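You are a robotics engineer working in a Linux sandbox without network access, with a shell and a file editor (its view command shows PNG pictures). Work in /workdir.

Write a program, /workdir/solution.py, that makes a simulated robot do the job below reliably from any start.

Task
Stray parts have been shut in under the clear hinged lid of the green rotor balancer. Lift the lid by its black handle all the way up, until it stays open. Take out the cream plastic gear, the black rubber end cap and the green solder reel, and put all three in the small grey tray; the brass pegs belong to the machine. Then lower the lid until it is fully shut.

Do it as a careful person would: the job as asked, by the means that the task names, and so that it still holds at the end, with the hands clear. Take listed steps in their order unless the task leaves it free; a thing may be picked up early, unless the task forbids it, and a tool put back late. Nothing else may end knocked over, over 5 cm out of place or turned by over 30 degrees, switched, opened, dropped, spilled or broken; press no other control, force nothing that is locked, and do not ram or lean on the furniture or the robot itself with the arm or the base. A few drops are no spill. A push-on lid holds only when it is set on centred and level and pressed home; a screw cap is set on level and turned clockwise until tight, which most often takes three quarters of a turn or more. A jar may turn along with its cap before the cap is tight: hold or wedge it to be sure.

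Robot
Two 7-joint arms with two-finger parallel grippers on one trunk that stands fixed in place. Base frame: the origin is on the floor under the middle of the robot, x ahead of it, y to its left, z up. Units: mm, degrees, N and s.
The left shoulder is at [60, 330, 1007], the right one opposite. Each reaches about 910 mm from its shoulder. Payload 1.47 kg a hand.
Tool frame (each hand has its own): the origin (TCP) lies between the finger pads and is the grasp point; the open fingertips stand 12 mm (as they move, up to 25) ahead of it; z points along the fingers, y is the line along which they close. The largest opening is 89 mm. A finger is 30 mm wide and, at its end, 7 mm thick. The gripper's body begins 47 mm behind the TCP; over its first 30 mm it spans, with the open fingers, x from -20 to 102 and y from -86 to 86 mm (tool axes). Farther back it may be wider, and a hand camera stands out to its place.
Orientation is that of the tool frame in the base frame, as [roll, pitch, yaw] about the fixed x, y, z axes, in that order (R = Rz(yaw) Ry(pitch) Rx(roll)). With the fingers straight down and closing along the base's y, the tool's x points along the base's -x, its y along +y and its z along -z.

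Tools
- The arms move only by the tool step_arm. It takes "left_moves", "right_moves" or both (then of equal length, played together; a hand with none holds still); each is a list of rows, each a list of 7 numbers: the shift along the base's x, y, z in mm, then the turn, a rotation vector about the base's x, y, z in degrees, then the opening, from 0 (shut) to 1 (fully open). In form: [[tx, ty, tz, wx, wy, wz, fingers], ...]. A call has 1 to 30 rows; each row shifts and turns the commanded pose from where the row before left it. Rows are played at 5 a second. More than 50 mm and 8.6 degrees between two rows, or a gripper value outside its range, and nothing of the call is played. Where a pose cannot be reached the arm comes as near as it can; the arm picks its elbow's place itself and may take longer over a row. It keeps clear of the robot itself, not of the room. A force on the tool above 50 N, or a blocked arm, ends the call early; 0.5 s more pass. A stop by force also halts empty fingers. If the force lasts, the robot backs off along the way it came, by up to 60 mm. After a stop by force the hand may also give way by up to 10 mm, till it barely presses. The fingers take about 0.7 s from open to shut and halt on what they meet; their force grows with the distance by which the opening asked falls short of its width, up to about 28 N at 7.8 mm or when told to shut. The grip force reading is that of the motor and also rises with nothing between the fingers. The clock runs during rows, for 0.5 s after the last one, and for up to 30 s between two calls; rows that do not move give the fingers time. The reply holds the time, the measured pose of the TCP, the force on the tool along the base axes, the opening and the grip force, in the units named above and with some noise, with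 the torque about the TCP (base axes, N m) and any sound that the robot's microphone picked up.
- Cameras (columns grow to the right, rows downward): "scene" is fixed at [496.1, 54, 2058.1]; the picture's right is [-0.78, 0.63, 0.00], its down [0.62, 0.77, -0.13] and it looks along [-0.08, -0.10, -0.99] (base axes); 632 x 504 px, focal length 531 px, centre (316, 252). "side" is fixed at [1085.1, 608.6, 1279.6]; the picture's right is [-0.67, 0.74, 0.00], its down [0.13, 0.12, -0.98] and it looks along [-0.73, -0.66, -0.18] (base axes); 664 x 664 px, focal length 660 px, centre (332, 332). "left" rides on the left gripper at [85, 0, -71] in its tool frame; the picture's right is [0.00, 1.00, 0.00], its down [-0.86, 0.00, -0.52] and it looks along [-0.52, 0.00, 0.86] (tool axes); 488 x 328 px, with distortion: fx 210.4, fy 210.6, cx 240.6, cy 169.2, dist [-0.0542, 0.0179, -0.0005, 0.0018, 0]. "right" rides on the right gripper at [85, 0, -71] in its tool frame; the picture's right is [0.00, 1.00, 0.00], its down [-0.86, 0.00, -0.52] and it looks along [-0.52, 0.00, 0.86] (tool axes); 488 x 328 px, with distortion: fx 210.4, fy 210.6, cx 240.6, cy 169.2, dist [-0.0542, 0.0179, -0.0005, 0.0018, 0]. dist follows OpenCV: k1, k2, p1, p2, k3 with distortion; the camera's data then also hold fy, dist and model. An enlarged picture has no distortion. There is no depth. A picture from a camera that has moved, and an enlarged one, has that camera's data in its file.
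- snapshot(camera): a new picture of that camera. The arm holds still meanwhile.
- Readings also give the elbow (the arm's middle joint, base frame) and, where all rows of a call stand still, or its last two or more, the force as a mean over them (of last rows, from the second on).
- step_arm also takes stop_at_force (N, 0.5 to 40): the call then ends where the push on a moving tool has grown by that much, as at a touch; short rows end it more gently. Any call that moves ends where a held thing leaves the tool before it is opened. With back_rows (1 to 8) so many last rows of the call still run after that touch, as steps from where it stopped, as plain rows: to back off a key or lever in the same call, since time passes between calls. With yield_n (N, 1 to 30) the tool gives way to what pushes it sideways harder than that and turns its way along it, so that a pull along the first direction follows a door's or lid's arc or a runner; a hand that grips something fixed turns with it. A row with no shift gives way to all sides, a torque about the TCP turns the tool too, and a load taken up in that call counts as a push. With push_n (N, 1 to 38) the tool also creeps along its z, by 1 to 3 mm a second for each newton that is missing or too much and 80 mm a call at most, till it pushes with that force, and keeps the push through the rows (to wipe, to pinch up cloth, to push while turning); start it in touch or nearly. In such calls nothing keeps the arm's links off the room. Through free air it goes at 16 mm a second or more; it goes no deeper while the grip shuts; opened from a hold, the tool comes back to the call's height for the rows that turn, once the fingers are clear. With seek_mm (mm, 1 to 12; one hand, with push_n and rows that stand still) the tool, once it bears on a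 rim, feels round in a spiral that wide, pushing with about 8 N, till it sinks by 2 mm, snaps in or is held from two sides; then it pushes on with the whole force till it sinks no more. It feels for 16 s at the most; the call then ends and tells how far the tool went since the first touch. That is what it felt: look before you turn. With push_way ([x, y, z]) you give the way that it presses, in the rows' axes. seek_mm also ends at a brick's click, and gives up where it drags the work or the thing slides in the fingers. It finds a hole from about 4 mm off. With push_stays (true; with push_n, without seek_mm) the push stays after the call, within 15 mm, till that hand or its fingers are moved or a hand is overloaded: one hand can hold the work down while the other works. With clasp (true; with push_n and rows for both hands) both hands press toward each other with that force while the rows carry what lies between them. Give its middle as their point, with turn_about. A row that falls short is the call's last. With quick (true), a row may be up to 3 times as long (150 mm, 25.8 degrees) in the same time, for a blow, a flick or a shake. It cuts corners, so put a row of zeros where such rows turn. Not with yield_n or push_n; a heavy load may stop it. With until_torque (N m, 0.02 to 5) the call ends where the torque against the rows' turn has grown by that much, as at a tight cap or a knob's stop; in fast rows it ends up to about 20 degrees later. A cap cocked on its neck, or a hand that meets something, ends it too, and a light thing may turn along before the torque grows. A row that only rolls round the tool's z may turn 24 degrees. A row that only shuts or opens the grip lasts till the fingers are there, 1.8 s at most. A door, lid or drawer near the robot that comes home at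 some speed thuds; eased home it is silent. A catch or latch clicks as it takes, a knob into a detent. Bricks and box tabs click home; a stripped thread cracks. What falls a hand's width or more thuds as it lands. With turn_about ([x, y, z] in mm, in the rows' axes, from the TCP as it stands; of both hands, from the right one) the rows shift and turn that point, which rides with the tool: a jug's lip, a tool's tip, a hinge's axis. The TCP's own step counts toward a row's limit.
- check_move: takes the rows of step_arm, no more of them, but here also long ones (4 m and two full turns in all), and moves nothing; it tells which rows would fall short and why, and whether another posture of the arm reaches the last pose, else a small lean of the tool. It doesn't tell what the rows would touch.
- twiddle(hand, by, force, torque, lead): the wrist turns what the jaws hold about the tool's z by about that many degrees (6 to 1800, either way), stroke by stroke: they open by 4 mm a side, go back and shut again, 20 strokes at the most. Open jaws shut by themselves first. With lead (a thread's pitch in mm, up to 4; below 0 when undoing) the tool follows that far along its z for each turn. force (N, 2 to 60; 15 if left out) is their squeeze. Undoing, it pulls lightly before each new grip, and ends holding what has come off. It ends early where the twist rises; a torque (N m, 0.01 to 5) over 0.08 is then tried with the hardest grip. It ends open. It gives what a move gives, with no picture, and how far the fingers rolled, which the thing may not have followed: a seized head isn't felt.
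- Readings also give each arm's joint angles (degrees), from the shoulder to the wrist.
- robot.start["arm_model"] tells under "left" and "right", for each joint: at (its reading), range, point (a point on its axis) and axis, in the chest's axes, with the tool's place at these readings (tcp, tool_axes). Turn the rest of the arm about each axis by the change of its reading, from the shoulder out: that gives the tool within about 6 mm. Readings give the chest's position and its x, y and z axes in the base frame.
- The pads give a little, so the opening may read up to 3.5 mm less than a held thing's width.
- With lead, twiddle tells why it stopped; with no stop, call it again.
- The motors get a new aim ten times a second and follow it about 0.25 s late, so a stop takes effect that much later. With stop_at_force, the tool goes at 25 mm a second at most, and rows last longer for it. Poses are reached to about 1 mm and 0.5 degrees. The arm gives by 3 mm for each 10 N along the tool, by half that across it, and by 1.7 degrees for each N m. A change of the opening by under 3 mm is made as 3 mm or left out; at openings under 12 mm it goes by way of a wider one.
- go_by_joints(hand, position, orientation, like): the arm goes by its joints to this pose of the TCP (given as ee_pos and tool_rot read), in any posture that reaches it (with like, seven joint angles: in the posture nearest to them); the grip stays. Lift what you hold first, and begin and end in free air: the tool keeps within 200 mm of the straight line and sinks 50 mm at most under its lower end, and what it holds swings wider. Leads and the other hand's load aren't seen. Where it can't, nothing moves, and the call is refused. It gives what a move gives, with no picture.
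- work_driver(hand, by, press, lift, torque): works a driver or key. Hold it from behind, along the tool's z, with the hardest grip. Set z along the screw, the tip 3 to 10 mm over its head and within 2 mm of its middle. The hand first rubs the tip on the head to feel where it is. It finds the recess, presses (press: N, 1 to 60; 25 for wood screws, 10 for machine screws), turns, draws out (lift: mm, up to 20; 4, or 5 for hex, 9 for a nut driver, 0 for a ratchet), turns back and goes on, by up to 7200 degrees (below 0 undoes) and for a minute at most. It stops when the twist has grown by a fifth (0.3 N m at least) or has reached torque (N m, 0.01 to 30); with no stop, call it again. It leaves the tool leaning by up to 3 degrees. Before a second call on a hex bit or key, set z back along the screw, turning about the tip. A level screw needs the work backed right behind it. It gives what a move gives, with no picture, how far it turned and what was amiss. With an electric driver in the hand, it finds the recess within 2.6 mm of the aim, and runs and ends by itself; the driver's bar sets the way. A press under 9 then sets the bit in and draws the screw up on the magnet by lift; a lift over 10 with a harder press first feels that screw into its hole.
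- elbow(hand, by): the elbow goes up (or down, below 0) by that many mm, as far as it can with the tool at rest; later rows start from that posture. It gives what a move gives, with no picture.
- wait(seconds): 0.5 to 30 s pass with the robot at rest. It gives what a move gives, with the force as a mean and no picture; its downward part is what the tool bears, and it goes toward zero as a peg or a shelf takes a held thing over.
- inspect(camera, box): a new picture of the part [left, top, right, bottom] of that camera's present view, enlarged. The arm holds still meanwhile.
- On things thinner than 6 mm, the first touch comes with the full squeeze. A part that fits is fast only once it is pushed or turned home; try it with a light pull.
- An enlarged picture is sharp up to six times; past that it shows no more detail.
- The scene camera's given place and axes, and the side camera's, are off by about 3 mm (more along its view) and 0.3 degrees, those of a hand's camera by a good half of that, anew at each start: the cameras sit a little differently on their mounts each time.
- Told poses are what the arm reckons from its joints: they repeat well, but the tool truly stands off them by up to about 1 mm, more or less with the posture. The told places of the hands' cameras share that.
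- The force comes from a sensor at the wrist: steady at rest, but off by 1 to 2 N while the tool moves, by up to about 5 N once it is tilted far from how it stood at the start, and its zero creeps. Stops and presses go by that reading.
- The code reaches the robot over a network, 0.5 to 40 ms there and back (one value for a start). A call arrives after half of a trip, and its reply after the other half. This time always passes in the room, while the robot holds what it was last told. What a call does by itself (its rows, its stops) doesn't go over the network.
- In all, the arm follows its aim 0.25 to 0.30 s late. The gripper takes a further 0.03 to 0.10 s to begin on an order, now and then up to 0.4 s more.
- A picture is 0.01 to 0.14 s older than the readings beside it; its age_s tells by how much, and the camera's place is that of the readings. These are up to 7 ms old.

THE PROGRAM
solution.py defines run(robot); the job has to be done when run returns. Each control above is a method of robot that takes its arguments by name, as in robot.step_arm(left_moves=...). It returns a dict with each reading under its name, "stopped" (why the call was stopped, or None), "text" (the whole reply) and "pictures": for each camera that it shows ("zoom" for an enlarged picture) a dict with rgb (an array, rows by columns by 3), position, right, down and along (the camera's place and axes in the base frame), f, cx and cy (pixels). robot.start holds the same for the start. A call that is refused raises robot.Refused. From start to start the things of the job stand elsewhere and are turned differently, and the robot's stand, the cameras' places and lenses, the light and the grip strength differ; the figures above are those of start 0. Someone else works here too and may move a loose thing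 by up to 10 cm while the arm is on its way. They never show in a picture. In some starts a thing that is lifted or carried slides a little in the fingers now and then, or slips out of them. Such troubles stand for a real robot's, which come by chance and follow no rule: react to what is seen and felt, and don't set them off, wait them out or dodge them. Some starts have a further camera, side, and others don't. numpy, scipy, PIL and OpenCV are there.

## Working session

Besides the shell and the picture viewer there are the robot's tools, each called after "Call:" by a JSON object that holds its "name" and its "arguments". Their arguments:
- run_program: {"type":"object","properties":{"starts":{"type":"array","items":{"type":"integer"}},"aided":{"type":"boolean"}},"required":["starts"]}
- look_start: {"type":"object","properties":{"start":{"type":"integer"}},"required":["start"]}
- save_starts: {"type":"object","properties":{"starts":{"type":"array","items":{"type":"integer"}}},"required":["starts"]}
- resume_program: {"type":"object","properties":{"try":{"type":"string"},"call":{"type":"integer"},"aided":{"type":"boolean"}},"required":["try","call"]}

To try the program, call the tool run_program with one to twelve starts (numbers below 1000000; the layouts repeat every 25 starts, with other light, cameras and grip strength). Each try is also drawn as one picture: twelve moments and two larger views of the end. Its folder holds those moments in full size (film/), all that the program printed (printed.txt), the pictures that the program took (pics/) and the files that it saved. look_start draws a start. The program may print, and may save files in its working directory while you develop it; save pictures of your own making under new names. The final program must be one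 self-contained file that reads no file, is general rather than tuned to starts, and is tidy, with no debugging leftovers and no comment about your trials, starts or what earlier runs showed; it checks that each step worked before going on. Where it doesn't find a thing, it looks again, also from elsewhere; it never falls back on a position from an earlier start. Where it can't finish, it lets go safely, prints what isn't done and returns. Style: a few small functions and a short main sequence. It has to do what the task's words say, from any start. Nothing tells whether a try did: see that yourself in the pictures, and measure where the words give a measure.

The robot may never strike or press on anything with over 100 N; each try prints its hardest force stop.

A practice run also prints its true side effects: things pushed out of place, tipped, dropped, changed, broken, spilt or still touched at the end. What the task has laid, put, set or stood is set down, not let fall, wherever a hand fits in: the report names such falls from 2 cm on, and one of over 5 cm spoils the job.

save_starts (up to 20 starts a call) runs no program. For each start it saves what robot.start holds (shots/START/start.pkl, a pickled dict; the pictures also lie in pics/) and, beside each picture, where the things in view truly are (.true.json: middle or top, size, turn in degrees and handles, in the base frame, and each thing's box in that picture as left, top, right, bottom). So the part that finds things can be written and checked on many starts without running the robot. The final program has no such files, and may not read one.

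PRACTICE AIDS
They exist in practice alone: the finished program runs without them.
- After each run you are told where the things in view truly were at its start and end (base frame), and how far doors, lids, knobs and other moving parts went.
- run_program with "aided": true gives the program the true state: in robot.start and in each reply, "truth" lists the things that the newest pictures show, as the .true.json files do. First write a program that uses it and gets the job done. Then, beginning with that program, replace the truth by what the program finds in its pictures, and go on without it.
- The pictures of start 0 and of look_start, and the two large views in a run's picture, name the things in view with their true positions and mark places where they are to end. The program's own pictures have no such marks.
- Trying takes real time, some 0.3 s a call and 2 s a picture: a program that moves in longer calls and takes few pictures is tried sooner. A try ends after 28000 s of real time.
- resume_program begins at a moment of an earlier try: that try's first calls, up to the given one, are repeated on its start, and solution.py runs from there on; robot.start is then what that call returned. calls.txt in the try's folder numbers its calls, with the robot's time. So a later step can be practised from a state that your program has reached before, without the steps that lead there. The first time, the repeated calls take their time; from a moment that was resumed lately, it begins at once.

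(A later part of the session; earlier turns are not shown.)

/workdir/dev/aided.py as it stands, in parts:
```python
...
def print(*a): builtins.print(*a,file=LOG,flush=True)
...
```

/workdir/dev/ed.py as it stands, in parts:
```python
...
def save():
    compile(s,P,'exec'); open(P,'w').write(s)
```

Call:
{"name": "run_program", "arguments": {"starts": [5012,5013,5014,5015,5016,5017,5018,5019,5020,5021,5022,5023], "aided": false}}

```text
start 5012: the program ran to its end; ended at 387 s after 220 calls; force stops 0; side effects: none; picture: runs/027_start5012/film.png
truly, at the start (base frame, mm): rotor balancer guard middle [580.0, -80.0, 983.0], turned to -0.0 degrees (shut 0.0, open 95.0); nylon planet gear middle [591.0, -23.0, 872.0], turned 140.0 degrees; parts tray middle [397.0, 316.0, 825.0], turned 166.0 degrees; axle end cap middle [659.0, -42.0, 878.0], turned -17.0 degrees; solder reel middle [690.0, -116.0, 881.0], turned -117.0 degrees; rotor balancer power switch middle [478.0, -329.0, 870.0], turned to -0.0 degrees (shut 0.0, open 90.0); rotor balancer start button middle [483.0, -405.0, 870.0], slid to -0.0 (shut 0.0, open 4.0); rotor balancer stop button middle [483.0, -476.0, 870.0], slid to -0.0 (shut 0.0, open 4.0); gauss meter probe arm middle [667.0, 550.0, 1096.0], turned to 75.0 degrees (shut 0.0, open 75.0)
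truly, at the end (base frame, mm): rotor balancer guard middle [580.0, -80.0, 983.0], turned to -0.0 degrees (shut 0.0, open 95.0); nylon planet gear middle [454.0, 313.0, 810.0], turned 115.0 degrees; parts tray middle [397.0, 316.0, 825.0], turned 166.0 degrees; axle end cap middle [425.0, 276.0, 816.0], turned 20.0 degrees; solder reel middle [374.0, 316.0, 819.0], turned 97.0 degrees; rotor balancer power switch middle [478.0, -329.0, 870.0], turned to -0.0 degrees (shut 0.0, open 90.0); rotor balancer spindle middle [610.0, -80.0, 860.0], turned to -0.1 degrees (shut 0.0, open 360.0); rotor balancer start button middle [483.0, -405.0, 870.0], slid to -0.0 (shut 0.0, open 4.0); rotor bench rules drawer middle [473.0, -161.0, 686.0], slid to 0.0 (shut 0.0, open 332.0); magnetiser fire button middle [463.0, 761.0, 955.0], slid to -0.0 (shut 0.0, open 4.0)
truly, parts that move: rotor balancer guard turns from 0 (shut) to 95 (open) degrees: -0 at the start, -0 to 95 on the way, -0 at the end; rotor balancer power switch turns from 0 (shut) to 90 (open) degrees: -0 at the start, -0 to -0 on the way, -0 at the end; rotor balancer start button slides from 0 (shut) to 4 (open) mm: -0 at the start, -0 to -0 on the way, -0 at the end; rotor balancer stop button slides from 0 (shut) to 4 (open) mm: -0 at the start, -0 to -0 on the way, -0 at the end; gauss meter probe arm turns from 0 (shut) to 75 (open) degrees: 75 at the start, 75 to 75 on the way, 75 at the end; magnetiser fire button slides from 0 (shut) to 4 (open) mm: -0 at the start, -0 to -0 on the way, -0 at the end; rotor balancer spindle turns from 0 (shut) to 360 (open) degrees: 0 at the start, -0.1 to 0 on the way, -0.1 at the end; rotor bench rules drawer slides from 0 (shut) to 332 (open) mm: 0 at the start, 0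 to 0 on the way, 0 at the end
Done.

start 5013: the program ran to its end; ended at 383 s after 211 calls; force stops 0; side effects: none; picture: runs/027_start5013/film.png
truly, at the start (base frame, mm): rotor balancer guard middle [630.0, -130.0, 983.0], turned to -0.0 degrees (shut 0.0, open 95.0); nylon planet gear middle [725.0, -136.0, 872.0], turned -25.0 degrees; parts tray middle [497.0, 220.0, 825.0], turned 50.0 degrees; axle end cap middle [585.0, -132.0, 878.0], turned 26.0 degrees; solder reel middle [676.0, -53.0, 881.0], turned -85.0 degrees; rotor balancer power switch middle [528.0, -379.0, 870.0], turned to -0.0 degrees (shut 0.0, open 90.0); rotor balancer start button middle [533.0, -455.0, 870.0], slid to -0.0 (shut 0.0, open 4.0); gauss meter probe arm middle [717.0, 500.0, 1096.0], turned to 75.0 degrees (shut 0.0, open 75.0)
truly, at the end (base frame, mm): rotor balancer guard middle [630.0, -130.0, 983.0], turned to -0.0 degrees (shut 0.0, open 95.0); nylon planet gear middle [457.0, 183.0, 810.0], turned -3.0 degrees; parts tray middle [497.0, 220.0, 825.0], turned 50.0 degrees; axle end cap middle [501.0, 177.0, 817.0], turned 51.0 degrees; solder reel middle [501.0, 225.0, 819.0], turned -57.0 degrees; rotor balancer power switch middle [528.0, -379.0, 870.0], turned to -0.0 degrees (shut 0.0, open 90.0); rotor balancer spindle middle [660.0, -130.0, 860.0], turned to 0.2 degrees (shut 0.0, open 360.0); rotor balancer start button middle [533.0, -455.0, 870.0], slid to -0.0 (shut 0.0, open 4.0); rotor bench rules drawer middle [523.0, -211.0, 686.0], slid to 0.0 (shut 0.0, open 332.0)
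truly, parts that move: rotor balancer guard turns from 0 (shut) to 95 (open) degrees: -0 at the start, -0 to 95 on the way, -0 at the end; rotor balancer power switch turns from 0 (shut) to 90 (open) degrees: -0 at the start, -0 to -0 on the way, -0 at the end; rotor balancer start button slides from 0 (shut) to 4 (open) mm: -0 at the start, -0 to -0 on the way, -0 at the end; gauss meter probe arm turns from 0 (shut) to 75 (open) degrees: 75 at the start, 75 to 75 on the way, 75 at the end; rotor balancer spindle turns from 0 (shut) to 360 (open) degrees: -0 at the start, -0.1 to 0.2 on the way, 0.2 at the end; rotor bench rules drawer slides from 0 (shut) to 332 (open) mm: 0 at the start, 0 to 0 on the way, 0 at the end; rotor balancer stop button slides from 0 (shut) to 4 (open) mm: -0 at the start, -0 to -0 on the way, -0 at the end; gauss meter zero button slides from 0 (shut) to 4 (open) mm: -0 at the start, -0 to -0 on the way, -0 at the end
Done.

start 5014: the program ran to its end; ended at 281 s after 156 calls; force stops 0; side effects: none; picture: runs/027_start5014/film.png
truly, at the start (base frame, mm): rotor balancer guard middle [580.0, -180.0, 983.0], turned to -0.0 degrees (shut 0.0, open 95.0); nylon planet gear middle [564.0, -168.0, 872.0], turned -36.0 degrees; parts tray middle [549.0, 145.0, 825.0], turned 171.0 degrees; axle end cap middle [586.0, -81.0, 878.0], turned -4.0 degrees; solder reel middle [655.0, -236.0, 881.0], turned 95.0 degrees; gauss meter probe arm middle [667.0, 450.0, 1096.0], turned to 75.0 degrees (shut 0.0, open 75.0); rotor balancer power switch middle [478.0, -429.0, 870.0], turned to -0.0 degrees (shut 0.0, open 90.0); rotor balancer start button middle [483.0, -505.0, 870.0], slid to -0.0 (shut 0.0, open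 4.0)
truly, at the end (base frame, mm): rotor balancer guard middle [580.0, -180.0, 983.0], turned to -0.0 degrees (shut 0.0, open 95.0); nylon planet gear middle [494.0, 149.0, 810.0], turned -41.0 degrees; parts tray middle [549.0, 145.0, 825.0], turned 171.0 degrees; axle end cap middle [519.0, 186.0, 816.0], turned 45.0 degrees; solder reel middle [566.0, 136.0, 819.0], turned 131.0 degrees; rotor balancer power switch middle [478.0, -429.0, 870.0], turned to -0.0 degrees (shut 0.0, open 90.0); rotor balancer spindle middle [610.0, -180.0, 860.0], turned to -0.2 degrees (shut 0.0, open 360.0); rotor balancer start button middle [483.0, -505.0, 870.0], slid to -0.0 (shut 0.0, open 4.0); magnetiser fire button middle [463.0, 661.0, 955.0], slid to -0.0 (shut 0.0, open 4.0); rotor bench rules drawer middle [473.0, -261.0, 686.0], slid to 0.0 (shut 0.0, open 332.0); magnetiser charge button middle [463.0, 727.0, 955.0], slid to -0.0 (shut 0.0, open 4.0)
truly, parts that move: rotor balancer guard turns from 0 (shut) to 95 (open) degrees: -0 at the start, -0 to 95 on the way, -0 at the end; gauss meter probe arm turns from 0 (shut) to 75 (open) degrees: 75 at the start, 75 to 75 on the way, 75 at the end; rotor balancer power switch turns from 0 (shut) to 90 (open) degrees: -0 at the start, -0 to -0 on the way, -0 at the end; rotor balancer start button slides from 0 (shut) to 4 (open) mm: -0 at the start, -0 to -0 on the way, -0 at the end; magnetiser fire button slides from 0 (shut) to 4 (open) mm: -0 at the start, -0 to -0 on the way, -0 at the end; magnetiser charge button slides from 0 (shut) to 4 (open) mm: -0 at the start, -0 to -0 on the way, -0 at the end; rotor balancer spindle turns from 0 (shut) to 360 (open) degrees: -0 at the start, -0.3 to -0 on the way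, -0.2 at the end; rotor bench rules drawer slides from 0 (shut) to 332 (open) mm: 0 at the start, 0 to 0 on the way, 0 at the end
Done.

start 5015: the program ran to its end; ended at 295 s after 159 calls; force stops 0; side effects: none; picture: runs/027_start5015/film.png
truly, at the start (base frame, mm): rotor balancer guard middle [580.0, -180.0, 983.0], turned to -0.0 degrees (shut 0.0, open 95.0); nylon planet gear middle [577.0, -261.0, 872.0], turned 119.0 degrees; parts tray middle [400.0, 216.0, 825.0], turned 160.0 degrees; axle end cap middle [700.0, -161.0, 878.0], turned -77.0 degrees; solder reel middle [578.0, -159.0, 881.0], turned -5.0 degrees; gauss meter probe arm middle [667.0, 450.0, 1096.0], turned to 75.0 degrees (shut 0.0, open 75.0); rotor balancer power switch middle [478.0, -429.0, 870.0], turned to -0.0 degrees (shut 0.0, open 90.0); rotor balancer start button middle [483.0, -505.0, 870.0], slid to -0.0 (shut 0.0, open 4.0)
truly, at the end (base frame, mm): rotor balancer guard middle [580.0, -180.0, 983.0], turned to -0.0 degrees (shut 0.0, open 95.0); nylon planet gear middle [455.0, 208.0, 810.0], turned 111.0 degrees; parts tray middle [400.0, 216.0, 825.0], turned 160.0 degrees; axle end cap middle [423.0, 173.0, 816.0], turned 43.0 degrees; solder reel middle [375.0, 218.0, 819.0], turned 36.0 degrees; rotor balancer power switch middle [478.0, -429.0, 870.0], turned to -0.0 degrees (shut 0.0, open 90.0); rotor balancer spindle middle [610.0, -180.0, 860.0], turned to 0.1 degrees (shut 0.0, open 360.0); rotor balancer start button middle [483.0, -505.0, 870.0], slid to -0.0 (shut 0.0, open 4.0); magnetiser fire button middle [463.0, 661.0, 955.0], slid to -0.0 (shut 0.0, open 4.0); rotor bench rules drawer middle [473.0, -261.0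, 686.0], slid to 0.0 (shut 0.0, open 332.0); magnetiser charge button middle [463.0, 727.0, 955.0], slid to -0.0 (shut 0.0, open 4.0)
truly, parts that move: rotor balancer guard turns from 0 (shut) to 95 (open) degrees: -0 at the start, -0 to 95 on the way, -0 at the end; gauss meter probe arm turns from 0 (shut) to 75 (open) degrees: 75 at the start, 75 to 75 on the way, 75 at the end; rotor balancer power switch turns from 0 (shut) to 90 (open) degrees: -0 at the start, -0 to -0 on the way, -0 at the end; rotor balancer start button slides from 0 (shut) to 4 (open) mm: -0 at the start, -0 to -0 on the way, -0 at the end; magnetiser fire button slides from 0 (shut) to 4 (open) mm: -0 at the start, -0 to -0 on the way, -0 at the end; magnetiser charge button slides from 0 (shut) to 4 (open) mm: -0 at the start, -0 to -0 on the way, -0 at the end; rotor balancer spindle turns from 0 (shut) to 360 (open) degrees: -0 at the start, -0 to 0.2 on the way, 0.1 at the end; rotor bench rules drawer slides from 0 (shut) to 332 (open) mm: 0 at the start, 0 to 0 on the way, 0 at the end
Done.

start 5016: the program ran to its end; ended at 321 s after 180 calls; force stops 0; side effects: none; picture: runs/027_start5016/film.png
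truly, at the start (base frame, mm): rotor balancer guard middle [580.0, -80.0, 983.0], turned to -0.0 degrees (shut 0.0, open 95.0); nylon planet gear middle [592.0, -17.0, 872.0], turned 41.0 degrees; parts tray middle [606.0, 266.0, 825.0], turned 90.0 degrees; axle end cap middle [694.0, -128.0, 878.0], turned -112.0 degrees; solder reel middle [676.0, -64.0, 881.0], turned -23.0 degrees; rotor balancer power switch middle [478.0, -329.0, 870.0], turned to -0.0 degrees (shut 0.0, open 90.0); rotor balancer start button middle [483.0, -405.0, 870.0], slid to -0.0 (shut 0.0, open 4.0); rotor balancer stop button middle [483.0, -476.0, 870.0], slid to -0.0 (shut 0.0, open 4.0); gauss meter probe arm middle [667.0, 550.0, 1096.0], turned to 75.0 degrees (shut 0.0, open 75.0)
truly, at the end (base frame, mm): rotor balancer guard middle [580.0, -80.0, 983.0], turned to -0.0 degrees (shut 0.0, open 95.0); nylon planet gear middle [600.0, 232.0, 810.0], turned 68.0 degrees; parts tray middle [606.0, 266.0, 825.0], turned 90.0 degrees; axle end cap middle [596.0, 299.0, 816.0], turned -130.0 degrees; solder reel middle [631.0, 280.0, 819.0], turned -48.0 degrees; rotor balancer power switch middle [478.0, -329.0, 870.0], turned to -0.0 degrees (shut 0.0, open 90.0); rotor balancer spindle middle [610.0, -80.0, 860.0], turned to 0.4 degrees (shut 0.0, open 360.0); rotor balancer start button middle [483.0, -405.0, 870.0], slid to -0.0 (shut 0.0, open 4.0); rotor bench rules drawer middle [473.0, -161.0, 686.0], slid to 0.0 (shut 0.0, open 332.0); magnetiser fire button middle [463.0, 761.0, 955.0], slid to -0.0 (shut 0.0, open 4.0)
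truly, parts that move: rotor balancer guard turns from 0 (shut) to 95 (open) degrees: -0 at the start, -0 to 95 on the way, -0 at the end; rotor balancer power switch turns from 0 (shut) to 90 (open) degrees: -0 at the start, -0 to -0 on the way, -0 at the end; rotor balancer start button slides from 0 (shut) to 4 (open) mm: -0 at the start, -0 to -0 on the way, -0 at the end; rotor balancer stop button slides from 0 (shut) to 4 (open) mm: -0 at the start, -0 to -0 on the way, -0 at the end; gauss meter probe arm turns from 0 (shut) to 75 (open) degrees: 75 at the start, 75 to 75 on the way, 75 at the end; magnetiser fire button slides from 0 (shut) to 4 (open) mm: -0 at the start, -0 to -0 on the way, -0 at the end; rotor balancer spindle turns from 0 (shut) to 360 (open) degrees: 0 at the start, 0 to 0.4 on the way, 0.4 at the end; rotor bench rules drawer slides from 0 (shut) to 332 (open) mm: 0 at the start, 0 to 0 on the way, 0 at the end
Done.

start 5017: the program ran to its end; ended at 307 s after 176 calls; force stops 0; side effects: none; picture: runs/027_start5017/film.png
truly, at the start (base frame, mm): rotor balancer guard middle [680.0, -180.0, 983.0], turned to -0.0 degrees (shut 0.0, open 95.0); nylon planet gear middle [619.0, -174.0, 872.0], turned -171.0 degrees; parts tray middle [650.0, 184.0, 825.0], turned 180.0 degrees; axle end cap middle [687.0, -112.0, 878.0], turned -177.0 degrees; solder reel middle [709.0, -208.0, 881.0], turned -54.0 degrees; rotor balancer power switch middle [578.0, -429.0, 870.0], turned to -0.0 degrees (shut 0.0, open 90.0)
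truly, at the end (base frame, mm): rotor balancer guard middle [680.0, -180.0, 983.0], turned to -0.0 degrees (shut 0.0, open 95.0); nylon planet gear middle [596.0, 190.0, 810.0], turned 152.0 degrees; parts tray middle [650.0, 184.0, 825.0], turned 180.0 degrees; axle end cap middle [632.0, 210.0, 816.0], turned -154.0 degrees; solder reel middle [691.0, 190.0, 819.0], turned -23.0 degrees; rotor balancer power switch middle [578.0, -429.0, 870.0], turned to -0.0 degrees (shut 0.0, open 90.0); rotor balancer spindle middle [710.0, -180.0, 860.0], turned to -0.0 degrees (shut 0.0, open 360.0); rotor balancer start button middle [583.0, -505.0, 870.0], slid to -0.0 (shut 0.0, open 4.0); rotor bench rules drawer middle [573.0, -261.0, 686.0], slid to 0.0 (shut 0.0, open 332.0)
truly, parts that move: rotor balancer guard turns from 0 (shut) to 95 (open) degrees: -0 at the start, -0 to 95 on the way, -0 at the end; rotor balancer power switch turns from 0 (shut) to 90 (open) degrees: -0 at the start, -0 to -0 on the way, -0 at the end; rotor balancer spindle turns from 0 (shut) to 360 (open) degrees: -0 at the start, -0 to -0 on the way, -0 at the end; rotor balancer start button slides from 0 (shut) to 4 (open) mm: -0 at the start, -0 to -0 on the way, -0 at the end; rotor bench rules drawer slides from 0 (shut) to 332 (open) mm: 0 at the start, 0 to 0 on the way, 0 at the end; rotor balancer stop button slides from 0 (shut) to 4 (open) mm: -0 at the start, -0 to -0 on the way, -0 at the end; gauss meter zero button slides from 0 (shut) to 4 (open) mm: -0 at the start, -0 to -0 on the way, -0 at the end; gauss meter power switch turns from 0 (shut) to 90 (open) degrees: -0 at the start, -0 to -0 on the way, -0 at the end
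Done.

start 5018: the program ran to its end; ended at 348 s after 194 calls; force stops 0; side effects: none; picture: runs/027_start5018/film.png
truly, at the start (base frame, mm): rotor balancer guard middle [580.0, -30.0, 983.0], turned to -0.0 degrees (shut 0.0, open 95.0); nylon planet gear middle [543.0, -20.0, 872.0], turned 51.0 degrees; parts tray middle [386.0, 318.0, 825.0], turned 132.0 degrees; axle end cap middle [660.0, -95.0, 878.0], turned 101.0 degrees; solder reel middle [654.0, 7.0, 881.0], turned -30.0 degrees; rotor balancer start button middle [483.0, -355.0, 870.0], slid to -0.0 (shut 0.0, open 4.0); rotor balancer power switch middle [478.0, -279.0, 870.0], turned to -0.0 degrees (shut 0.0, open 90.0); rotor balancer stop button middle [483.0, -426.0, 870.0], slid to -0.0 (shut 0.0, open 4.0)
truly, at the end (base frame, mm): rotor balancer guard middle [580.0, -30.0, 983.0], turned to -0.0 degrees (shut 0.0, open 95.0); nylon planet gear middle [359.0, 367.0, 810.0], turned 90.0 degrees; parts tray middle [386.0, 318.0, 825.0], turned 132.0 degrees; axle end cap middle [336.0, 329.0, 816.0], turned 129.0 degrees; solder reel middle [398.0, 304.0, 819.0], turned 10.0 degrees; rotor balancer power switch middle [478.0, -279.0, 870.0], turned to -0.0 degrees (shut 0.0, open 90.0); rotor balancer spindle middle [610.0, -30.0, 860.0], turned to 0.1 degrees (shut 0.0, open 360.0); rotor balancer start button middle [483.0, -355.0, 870.0], slid to -0.0 (shut 0.0, open 4.0); rotor bench rules drawer middle [473.0, -111.0, 686.0], slid to 0.0 (shut 0.0, open 332.0)
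truly, parts that move: rotor balancer guard turns from 0 (shut) to 95 (open) degrees: -0 at the start, -0 to 95 on the way, -0 at the end; rotor balancer start button slides from 0 (shut) to 4 (open) mm: -0 at the start, -0 to -0 on the way, -0 at the end; rotor balancer power switch turns from 0 (shut) to 90 (open) degrees: -0 at the start, -0 to -0 on the way, -0 at the end; rotor balancer stop button slides from 0 (shut) to 4 (open) mm: -0 at the start, -0 to -0 on the way, -0 at the end; rotor balancer spindle turns from 0 (shut) to 360 (open) degrees: 0 at the start, -0.1 to 0.1 on the way, 0.1 at the end; rotor bench rules drawer slides from 0 (shut) to 332 (open) mm: 0 at the start, 0 to 0 on the way, 0 at the end; gauss meter zero button slides from 0 (shut) to 4 (open) mm: -0 at the start, -0 to -0 on the way, -0 at the end; gauss meter power switch turns from 0 (shut) to 90 (open) degrees: -0 at the start, -0 to -0 on the way, -0 at the end
Done.

start 5019: the program ran to its end; ended at 329 s after 188 calls; force stops 0; side effects: none; picture: runs/027_start5019/film.png
truly, at the start (base frame, mm): rotor balancer guard middle [630.0, -130.0, 983.0], turned to -0.0 degrees (shut 0.0, open 95.0); nylon planet gear middle [705.0, -59.0, 872.0], turned -16.0 degrees; parts tray middle [577.0, 199.0, 825.0], turned -5.0 degrees; axle end cap middle [609.0, -57.0, 878.0], turned 143.0 degrees; solder reel middle [575.0, -141.0, 881.0], turned -65.0 degrees; rotor balancer power switch middle [528.0, -379.0, 870.0], turned to -0.0 degrees (shut 0.0, open 90.0); rotor balancer start button middle [533.0, -455.0, 870.0], slid to -0.0 (shut 0.0, open 4.0); gauss meter probe arm middle [717.0, 500.0, 1096.0], turned to 75.0 degrees (shut 0.0,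 open 75.0)
truly, at the end (base frame, mm): rotor balancer guard middle [630.0, -130.0, 983.0], turned to -0.0 degrees (shut 0.0, open 95.0); nylon planet gear middle [524.0, 211.0, 810.0], turned -27.0 degrees; parts tray middle [577.0, 199.0, 825.0], turned -5.0 degrees; axle end cap middle [533.0, 167.0, 816.0], turned -156.0 degrees; solder reel middle [585.0, 217.0, 819.0], turned -36.0 degrees; rotor balancer power switch middle [528.0, -379.0, 870.0], turned to -0.0 degrees (shut 0.0, open 90.0); rotor balancer spindle middle [660.0, -130.0, 860.0], turned to -0.5 degrees (shut 0.0, open 360.0); rotor balancer start button middle [533.0, -455.0, 870.0], slid to -0.0 (shut 0.0, open 4.0); rotor bench rules drawer middle [523.0, -211.0, 686.0], slid to 0.0 (shut 0.0, open 332.0)
truly, parts that move: rotor balancer guard turns from 0 (shut) to 95 (open) degrees: -0 at the start, -0 to 95 on the way, -0 at the end; rotor balancer power switch turns from 0 (shut) to 90 (open) degrees: -0 at the start, -0 to -0 on the way, -0 at the end; rotor balancer start button slides from 0 (shut) to 4 (open) mm: -0 at the start, -0 to -0 on the way, -0 at the end; gauss meter probe arm turns from 0 (shut) to 75 (open) degrees: 75 at the start, 75 to 75 on the way, 75 at the end; rotor balancer spindle turns from 0 (shut) to 360 (open) degrees: -0 at the start, -0.5 to -0 on the way, -0.5 at the end; rotor bench rules drawer slides from 0 (shut) to 332 (open) mm: 0 at the start, 0 to 0 on the way, 0 at the end; rotor balancer stop button slides from 0 (shut) to 4 (open) mm: -0 at the start, -0 to -0 on the way, -0 at the end; gauss meter zero button slides from 0 (shut) to 4 (open) mm: -0 at the start, -0 to -0 on the way, -0 at the end
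Done.

start 5020: the program ran to its end; ended at 312 s after 176 calls; force stops 0; side effects: none; picture: runs/027_start5020/film.png
truly, at the start (base frame, mm): rotor balancer guard middle [580.0, -80.0, 983.0], turned to -0.0 degrees (shut 0.0, open 95.0); nylon planet gear middle [581.0, -9.0, 872.0], turned 86.0 degrees; parts tray middle [385.0, 202.0, 825.0], turned -43.0 degrees; axle end cap middle [635.0, -6.0, 878.0], turned -75.0 degrees; solder reel middle [596.0, -94.0, 881.0], turned 145.0 degrees; rotor balancer power switch middle [478.0, -329.0, 870.0], turned to -0.0 degrees (shut 0.0, open 90.0); rotor balancer start button middle [483.0, -405.0, 870.0], slid to -0.0 (shut 0.0, open 4.0); rotor balancer stop button middle [483.0, -476.0, 870.0], slid to -0.0 (shut 0.0, open 4.0)
truly, at the end (base frame, mm): rotor balancer guard middle [580.0, -80.0, 983.0], turned to -0.0 degrees (shut 0.0, open 95.0); nylon planet gear middle [344.0, 235.0, 810.0], turned -177.0 degrees; parts tray middle [385.0, 202.0, 825.0], turned -43.0 degrees; axle end cap middle [379.0, 257.0, 816.0], turned -57.0 degrees; solder reel middle [398.0, 180.0, 819.0], turned 178.0 degrees; rotor balancer power switch middle [478.0, -329.0, 870.0], turned to -0.0 degrees (shut 0.0, open 90.0); rotor balancer spindle middle [610.0, -80.0, 860.0], turned to -0.0 degrees (shut 0.0, open 360.0); rotor balancer start button middle [483.0, -405.0, 870.0], slid to -0.0 (shut 0.0, open 4.0); rotor bench rules drawer middle [473.0, -161.0, 686.0], slid to 0.0 (shut 0.0, open 332.0); magnetiser fire button middle [463.0, 761.0, 955.0], slid to -0.0 (shut 0.0, open 4.0)
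truly, parts that move: rotor balancer guard turns from 0 (shut) to 95 (open) degrees: -0 at the start, -0 to 95 on the way, -0 at the end; rotor balancer power switch turns from 0 (shut) to 90 (open) degrees: -0 at the start, -0 to -0 on the way, -0 at the end; rotor balancer start button slides from 0 (shut) to 4 (open) mm: -0 at the start, -0 to -0 on the way, -0 at the end; rotor balancer stop button slides from 0 (shut) to 4 (open) mm: -0 at the start, -0 to -0 on the way, -0 at the end; magnetiser fire button slides from 0 (shut) to 4 (open) mm: -0 at the start, -0 to -0 on the way, -0 at the end; rotor balancer spindle turns from 0 (shut) to 360 (open) degrees: 0 at the start, -0.1 to 0 on the way, -0 at the end; rotor bench rules drawer slides from 0 (shut) to 332 (open) mm: 0 at the start, 0 to 0 on the way, 0 at the end; gauss meter zero button slides from 0 (shut) to 4 (open) mm: -0 at the start, -0 to -0 on the way, -0 at the end
Done.

start 5021: the program ran to its end; ended at 357 s after 194 calls; force stops 0; side effects: none; picture: runs/027_start5021/film.png
truly, at the start (base frame, mm): rotor balancer guard middle [580.0, 20.0, 983.0], turned to -0.0 degrees (shut 0.0, open 95.0); nylon planet gear middle [645.0, -61.0, 872.0], turned -20.0 degrees; parts tray middle [458.0, 298.0, 825.0], turned -92.0 degrees; axle end cap middle [576.0, -22.0, 878.0], turned 53.0 degrees; solder reel middle [668.0, 32.0, 881.0], turned 7.0 degrees; rotor balancer start button middle [483.0, -305.0, 870.0], slid to -0.0 (shut 0.0, open 4.0); rotor balancer stop button middle [483.0, -376.0, 870.0], slid to -0.0 (shut 0.0, open 4.0); rotor balancer power switch middle [478.0, -229.0, 870.0], turned to -0.0 degrees (shut 0.0, open 90.0)
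truly, at the end (base frame, mm): rotor balancer guard middle [580.0, 20.0, 983.0], turned to -0.0 degrees (shut 0.0, open 95.0); nylon planet gear middle [453.0, 354.0, 810.0], turned 34.0 degrees; parts tray middle [458.0, 298.0, 825.0], turned -92.0 degrees; axle end cap middle [501.0, 316.0, 816.0], turned -17.0 degrees; solder reel middle [458.0, 293.0, 819.0], turned 29.0 degrees; rotor balancer power switch middle [478.0, -229.0, 870.0], turned to -0.0 degrees (shut 0.0, open 90.0); rotor balancer spindle middle [610.0, 20.0, 860.0], turned to -0.0 degrees (shut 0.0, open 360.0); rotor balancer start button middle [483.0, -305.0, 870.0], slid to -0.0 (shut 0.0, open 4.0); rotor bench rules drawer middle [473.0, -61.0, 686.0], slid to 0.0 (shut 0.0, open 332.0)
truly, parts that move: rotor balancer guard turns from 0 (shut) to 95 (open) degrees: -0 at the start, -0 to 95 on the way, -0 at the end; rotor balancer start button slides from 0 (shut) to 4 (open) mm: -0 at the start, -0 to -0 on the way, -0 at the end; rotor balancer stop button slides from 0 (shut) to 4 (open) mm: -0 at the start, -0 to -0 on the way, -0 at the end; rotor balancer power switch turns from 0 (shut) to 90 (open) degrees: -0 at the start, -0 to -0 on the way, -0 at the end; rotor balancer spindle turns from 0 (shut) to 360 (open) degrees: 0 at the start, 0 to 0 on the way, -0 at the end; rotor bench rules drawer slides from 0 (shut) to 332 (open) mm: 0 at the start, 0 to 0 on the way, 0 at the end; gauss meter zero button slides from 0 (shut) to 4 (open) mm: -0 at the start, -0 to -0 on the way, -0 at the end; gauss meter power switch turns from 0 (shut) to 90 (open) degrees: -0 at the start, -0 to -0 on the way, -0 at the end
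Done.

start 5022: the program ran to its end; ended at 309 s after 173 calls; force stops 0; side effects: none; picture: runs/027_start5022/film.png
truly, at the start (base frame, mm): rotor balancer guard middle [580.0, -80.0, 983.0], turned to -0.0 degrees (shut 0.0, open 95.0); nylon planet gear middle [547.0, -118.0, 872.0], turned -82.0 degrees; parts tray middle [490.0, 212.0, 825.0], turned -5.0 degrees; axle end cap middle [623.0, -141.0, 878.0], turned 145.0 degrees; solder reel middle [570.0, 5.0, 881.0], turned -174.0 degrees; rotor balancer power switch middle [478.0, -329.0, 870.0], turned to -0.0 degrees (shut 0.0, open 90.0); rotor balancer start button middle [483.0, -405.0, 870.0], slid to -0.0 (shut 0.0, open 4.0); rotor balancer stop button middle [483.0, -476.0, 870.0], slid to -0.0 (shut 0.0, open 4.0); gauss meter probe arm middle [667.0, 550.0, 1096.0], turned to 75.0 degrees (shut 0.0, open 75.0)
truly, at the end (base frame, mm): rotor balancer guard middle [580.0, -80.0, 983.0], turned to -0.0 degrees (shut 0.0, open 95.0); nylon planet gear middle [439.0, 223.0, 810.0], turned -105.0 degrees; parts tray middle [490.0, 212.0, 825.0], turned -6.0 degrees; axle end cap middle [466.0, 190.0, 816.0], turned 67.0 degrees; solder reel middle [505.0, 223.0, 819.0], turned -155.0 degrees; rotor balancer power switch middle [478.0, -329.0, 870.0], turned to -0.0 degrees (shut 0.0, open 90.0); rotor balancer spindle middle [610.0, -80.0, 860.0], turned to -0.0 degrees (shut 0.0, open 360.0); rotor balancer start button middle [483.0, -405.0, 870.0], slid to -0.0 (shut 0.0, open 4.0); rotor bench rules drawer middle [473.0, -161.0, 686.0], slid to 0.0 (shut 0.0, open 332.0); magnetiser fire button middle [463.0, 761.0, 955.0], slid to -0.0 (shut 0.0,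 open 4.0)
truly, parts that move: rotor balancer guard turns from 0 (shut) to 95 (open) degrees: -0 at the start, -0 to 95 on the way, -0 at the end; rotor balancer power switch turns from 0 (shut) to 90 (open) degrees: -0 at the start, -0 to -0 on the way, -0 at the end; rotor balancer start button slides from 0 (shut) to 4 (open) mm: -0 at the start, -0 to -0 on the way, -0 at the end; rotor balancer stop button slides from 0 (shut) to 4 (open) mm: -0 at the start, -0 to -0 on the way, -0 at the end; gauss meter probe arm turns from 0 (shut) to 75 (open) degrees: 75 at the start, 75 to 75 on the way, 75 at the end; magnetiser fire button slides from 0 (shut) to 4 (open) mm: -0 at the start, -0 to -0 on the way, -0 at the end; rotor balancer spindle turns from 0 (shut) to 360 (open) degrees: -0 at the start, -0 to -0 on the way, -0 at the end; rotor bench rules drawer slides from 0 (shut) to 332 (open) mm: 0 at the start, 0 to 0 on the way, 0 at the end
Done.

start 5023: the program ran to its end; ended at 326 s after 180 calls; force stops 0; side effects: none; picture: runs/027_start5023/film.png
truly, at the start (base frame, mm): rotor balancer guard middle [680.0, -180.0, 983.0], turned to -0.0 degrees (shut 0.0, open 95.0); nylon planet gear middle [674.0, -158.0, 872.0], turned 61.0 degrees; parts tray middle [618.0, 200.0, 825.0], turned 104.0 degrees; axle end cap middle [650.0, -257.0, 878.0], turned -64.0 degrees; solder reel middle [781.0, -191.0, 881.0], turned -104.0 degrees; rotor balancer power switch middle [578.0, -429.0, 870.0], turned to -0.0 degrees (shut 0.0, open 90.0)
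truly, at the end (base frame, mm): rotor balancer guard middle [680.0, -180.0, 983.0], turned to -0.0 degrees (shut 0.0, open 95.0); nylon planet gear middle [626.0, 145.0, 810.0], turned 148.0 degrees; parts tray middle [618.0, 200.0, 825.0], turned 104.0 degrees; axle end cap middle [655.0, 178.0, 816.0], turned -41.0 degrees; solder reel middle [599.0, 230.0, 819.0], turned -76.0 degrees; rotor balancer power switch middle [578.0, -429.0, 870.0], turned to -0.0 degrees (shut 0.0, open 90.0); rotor balancer spindle middle [710.0, -180.0, 860.0], turned to 0.1 degrees (shut 0.0, open 360.0); rotor balancer start button middle [583.0, -505.0, 870.0], slid to -0.0 (shut 0.0, open 4.0); rotor bench rules drawer middle [573.0, -261.0, 686.0], slid to 0.0 (shut 0.0, open 332.0)
truly, parts that move: rotor balancer guard turns from 0 (shut) to 95 (open) degrees: -0 at the start, -0 to 95 on the way, -0 at the end; rotor balancer power switch turns from 0 (shut) to 90 (open) degrees: -0 at the start, -0 to -0 on the way, -0 at the end; rotor balancer spindle turns from 0 (shut) to 360 (open) degrees: 0 at the start, 0 to 0.1 on the way, 0.1 at the end; rotor balancer start button slides from 0 (shut) to 4 (open) mm: -0 at the start, -0 to -0 on the way, -0 at the end; rotor bench rules drawer slides from 0 (shut) to 332 (open) mm: 0 at the start, 0 to 0 on the way, 0 at the end; rotor balancer stop button slides from 0 (shut) to 4 (open) mm: -0 at the start, -0 to -0 on the way, -0 at the end; gauss meter zero button slides from 0 (shut) to 4 (open) mm: -0 at the start, -0 to -0 on the way, -0 at the end; gauss meter power switch turns from 0 (shut) to 90 (open) degrees: -0 at the start, -0 to -0 on the way, -0 at the end
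Done.
```

```bash
cd /workdir && cmp solution.py dev/main.py && cmp solution.py runs/027_start5023/solution.py && echo "solution = tested file" && python3 - <<'EOF'
from PIL import Image, ImageDraw
import glob
runs=[f'runs/027_start{s}' for s in range(5012,5024)]
W,H=400,319
sheet=Image.new('RGB',(W*4,H*3))
for i,r in enumerate(runs):
    im=Image.open(sorted(glob.glob(r+'/film/*.png'))[-1]).convert('RGB').resize((W,H))
    ImageDraw.Draw(im).text((5,5),r[-4:],fill=(255,255,0)); sheet.paste(im,((i%4)*W,(i//4)*H))
    calls=[l.split()[-1] for l in open(r+'/calls.txt')]
    print(r[-4:], ''.join({'step_arm':'.','wait':'W','snapshot':'','inspect':'I','go_by_joints':'j'}[c] for c in calls[44:]))
sheet.save('dev/ends.png')
EOF
```

```text
solution = tested file
5012 ..I..I..I.Ij...W....I...W.....Ij.I.I...W....I...W.....I.I.I...W...W..I.I.I.I.I.j...W...W.j.Ij.I.I...W....I...W.....I..I.........I................W...I.
5013 ..I.j.Ij.I.I...W....I...W.....I.I.I...W......I.I.I...W...W.I.I.I...W....I...W....j.I.Ij.Ij...W....I...W.....I..I.........I................W...I.
5014 .Ij.I...W....I...W....j.I.I.I...W...I...W....j.I.I.I...W....I...W....j.I..I.................W...I.
5015 .Ij.I...W....I...W....j.Ij.I.I...W....I...W......I.I.Ij...W....I...W....j.I..I.................W...I.
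5016 ..I..I..I.I.j...W....I...W.....Ij.Ij.I...W....I...W.....Ij.I.I...W....I...W....j.I.j..I.........I................W...I.
5017 ..I..I.I.I...W....I...W....j.Ij.I.I...W....I...W.....Ij.I.I...W....I...W.....Ij..I.........Ij................W...I.
5018 ..I..I..I.Ij...W....I...W.....I.I.I...W....I...W.....I.j.I.I...W......I.I.I...W....I...W.....Ij..I.........I................W...I.
5019 ..I.j.Ij.I.I...W....I..I...W....j.Ij.I.I...W...I..I...W.....Ij.I.I...W....I..I...W.....Ij..I.........I................W...I.
5020 ..I..I..I.I.j...W....I...W....j.I.I.I...W....I...W.....I.I.I...W....I...W....j.I..I.........I................W...I.
5021 ..I..I..I.I.j...W....I...W.....Ij.I.I...W...W.I.I.I...W....I...W.....I.j.I.I...W....I...W.....I..I.........I................W...I.
5022 ..I..I..I.Ij...W....I...W.....I.I.I...W....I...W.....I.I.I...W...I...W.....Ij..I.........I................W...I.
5023 ..I..Ij.I.I...W....I...W....j.I.I.I...W....I...W.....I.j.I.I...W....I..I...W.....I..I.........Ij................W...I.
```

View /workdir/dev/ends.png

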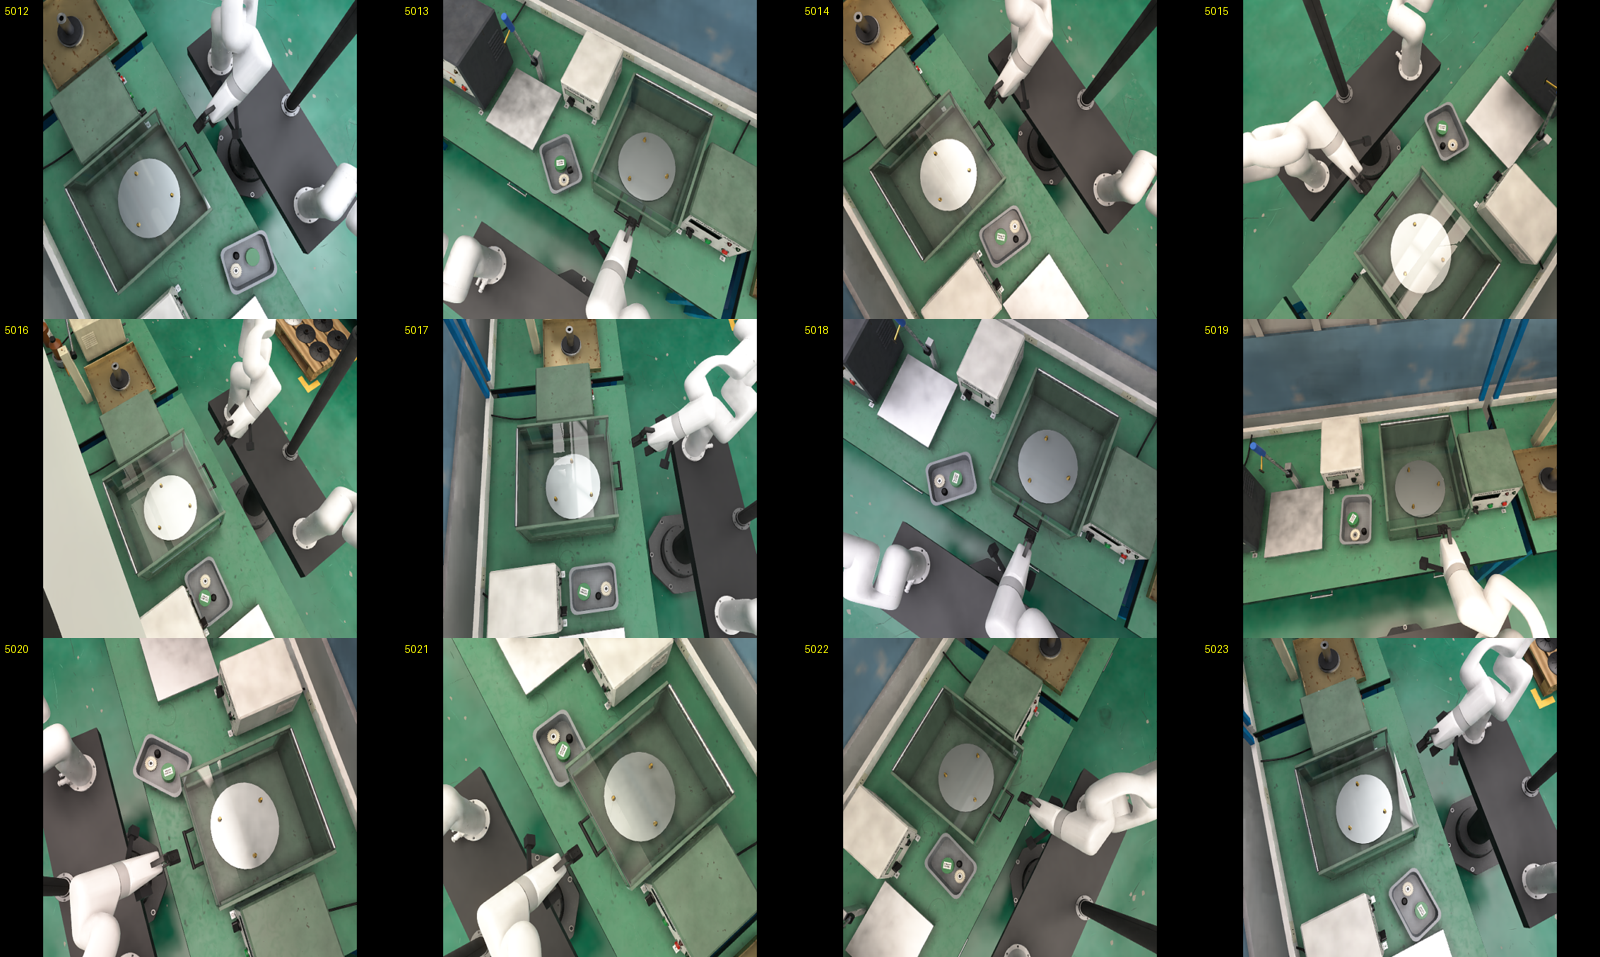

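```bash
cd /workdir && python3 - <<'EOF'
from PIL import Image, ImageDraw
import glob
W,H=300,205
rows=[]
for s in (5012,5013,5018,5021):
    r=f'runs/027_start{s}'
    calls=[l.split()[-1] for l in open(r+'/calls.txt')]
    pat=''.join({'step_arm':'.','wait':'W','snapshot':'','inspect':'I','go_by_joints':'j'}[c] for c in calls)
    fs=sorted(glob.glob(r+'/pics/*_zoom.png'))
    import re
    idx=[]
    for m in re.finditer(r'W\.\.\.W|W\.{6}I',pat):
        n=pat[:m.start()].count('I')
        if 8<n<len(fs)-3: idx+= [n-1,n,n+2]
    rows.append([(s,fs[i]) for i in idx][:6]); print(s,idx)
sheet=Image.new('RGB',(W*6,H*4))
for j,row in enumerate(rows):
    for i,(s,f) in enumerate(row):
        im=Image.open(f).convert('RGB'); im.thumbnail((W,H))
        ImageDraw.Draw(im).text((5,5),f'{s} {f[-12:-9]}',fill=(255,255,0)); sheet.paste(im,(i*W,j*H))
sheet.save('dev/m1.png')
EOF
```

```text
5012 [17, 18, 20, 22, 23, 25]
5013 [13, 14, 16, 16, 17, 19]
5018 [17, 18, 20]
5021 [13, 14, 16]
```

View /workdir/dev/m1.png

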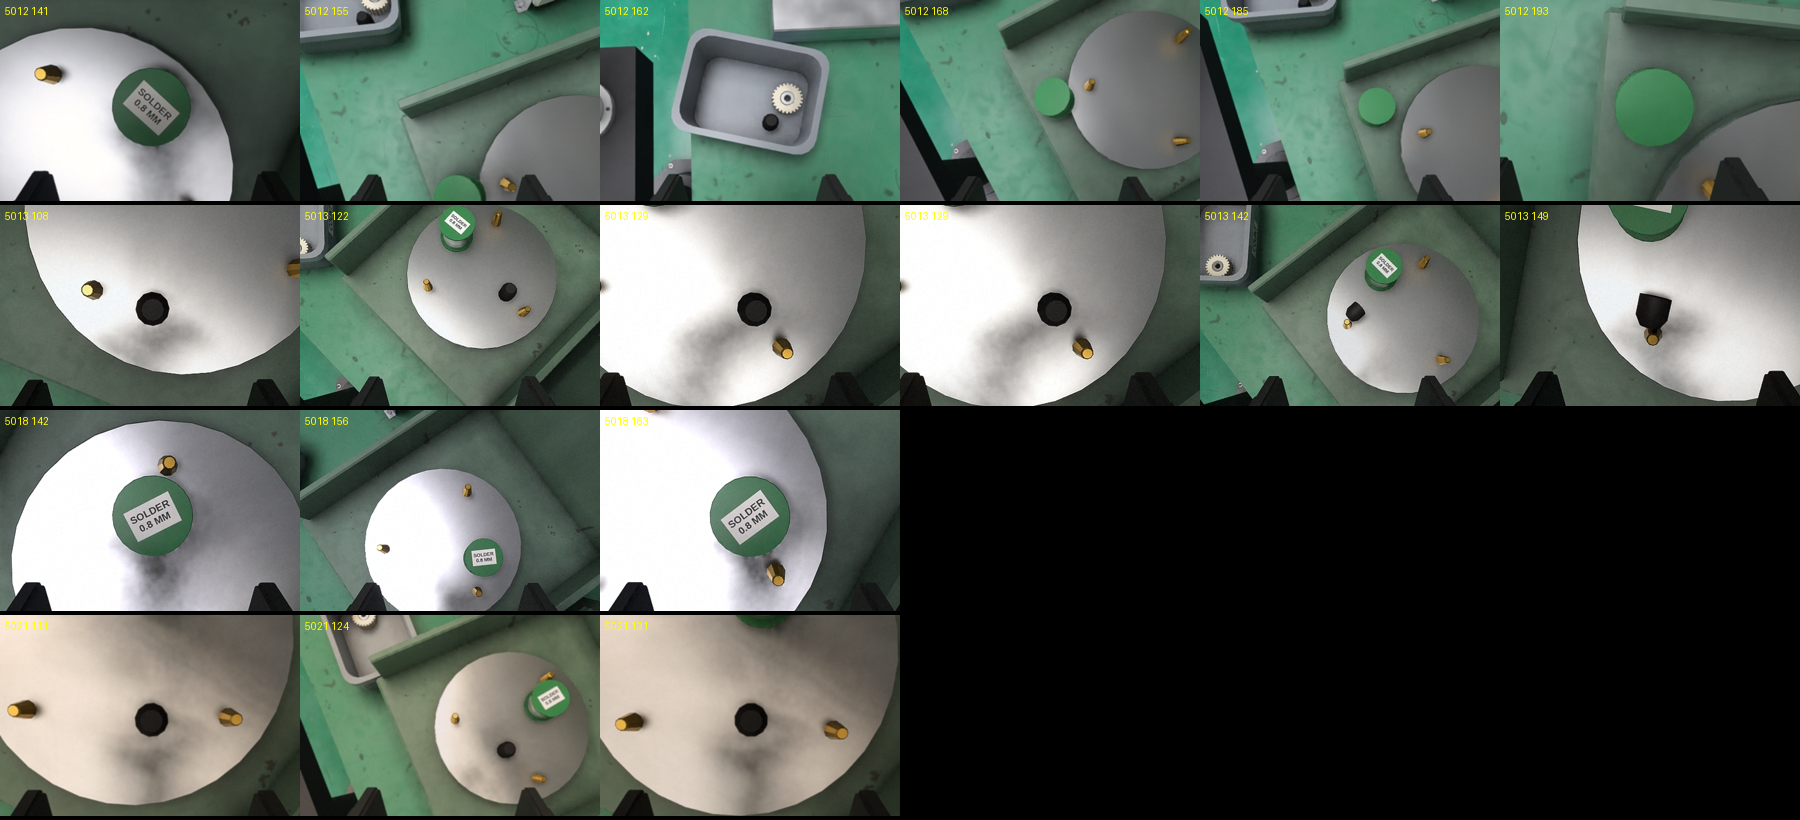

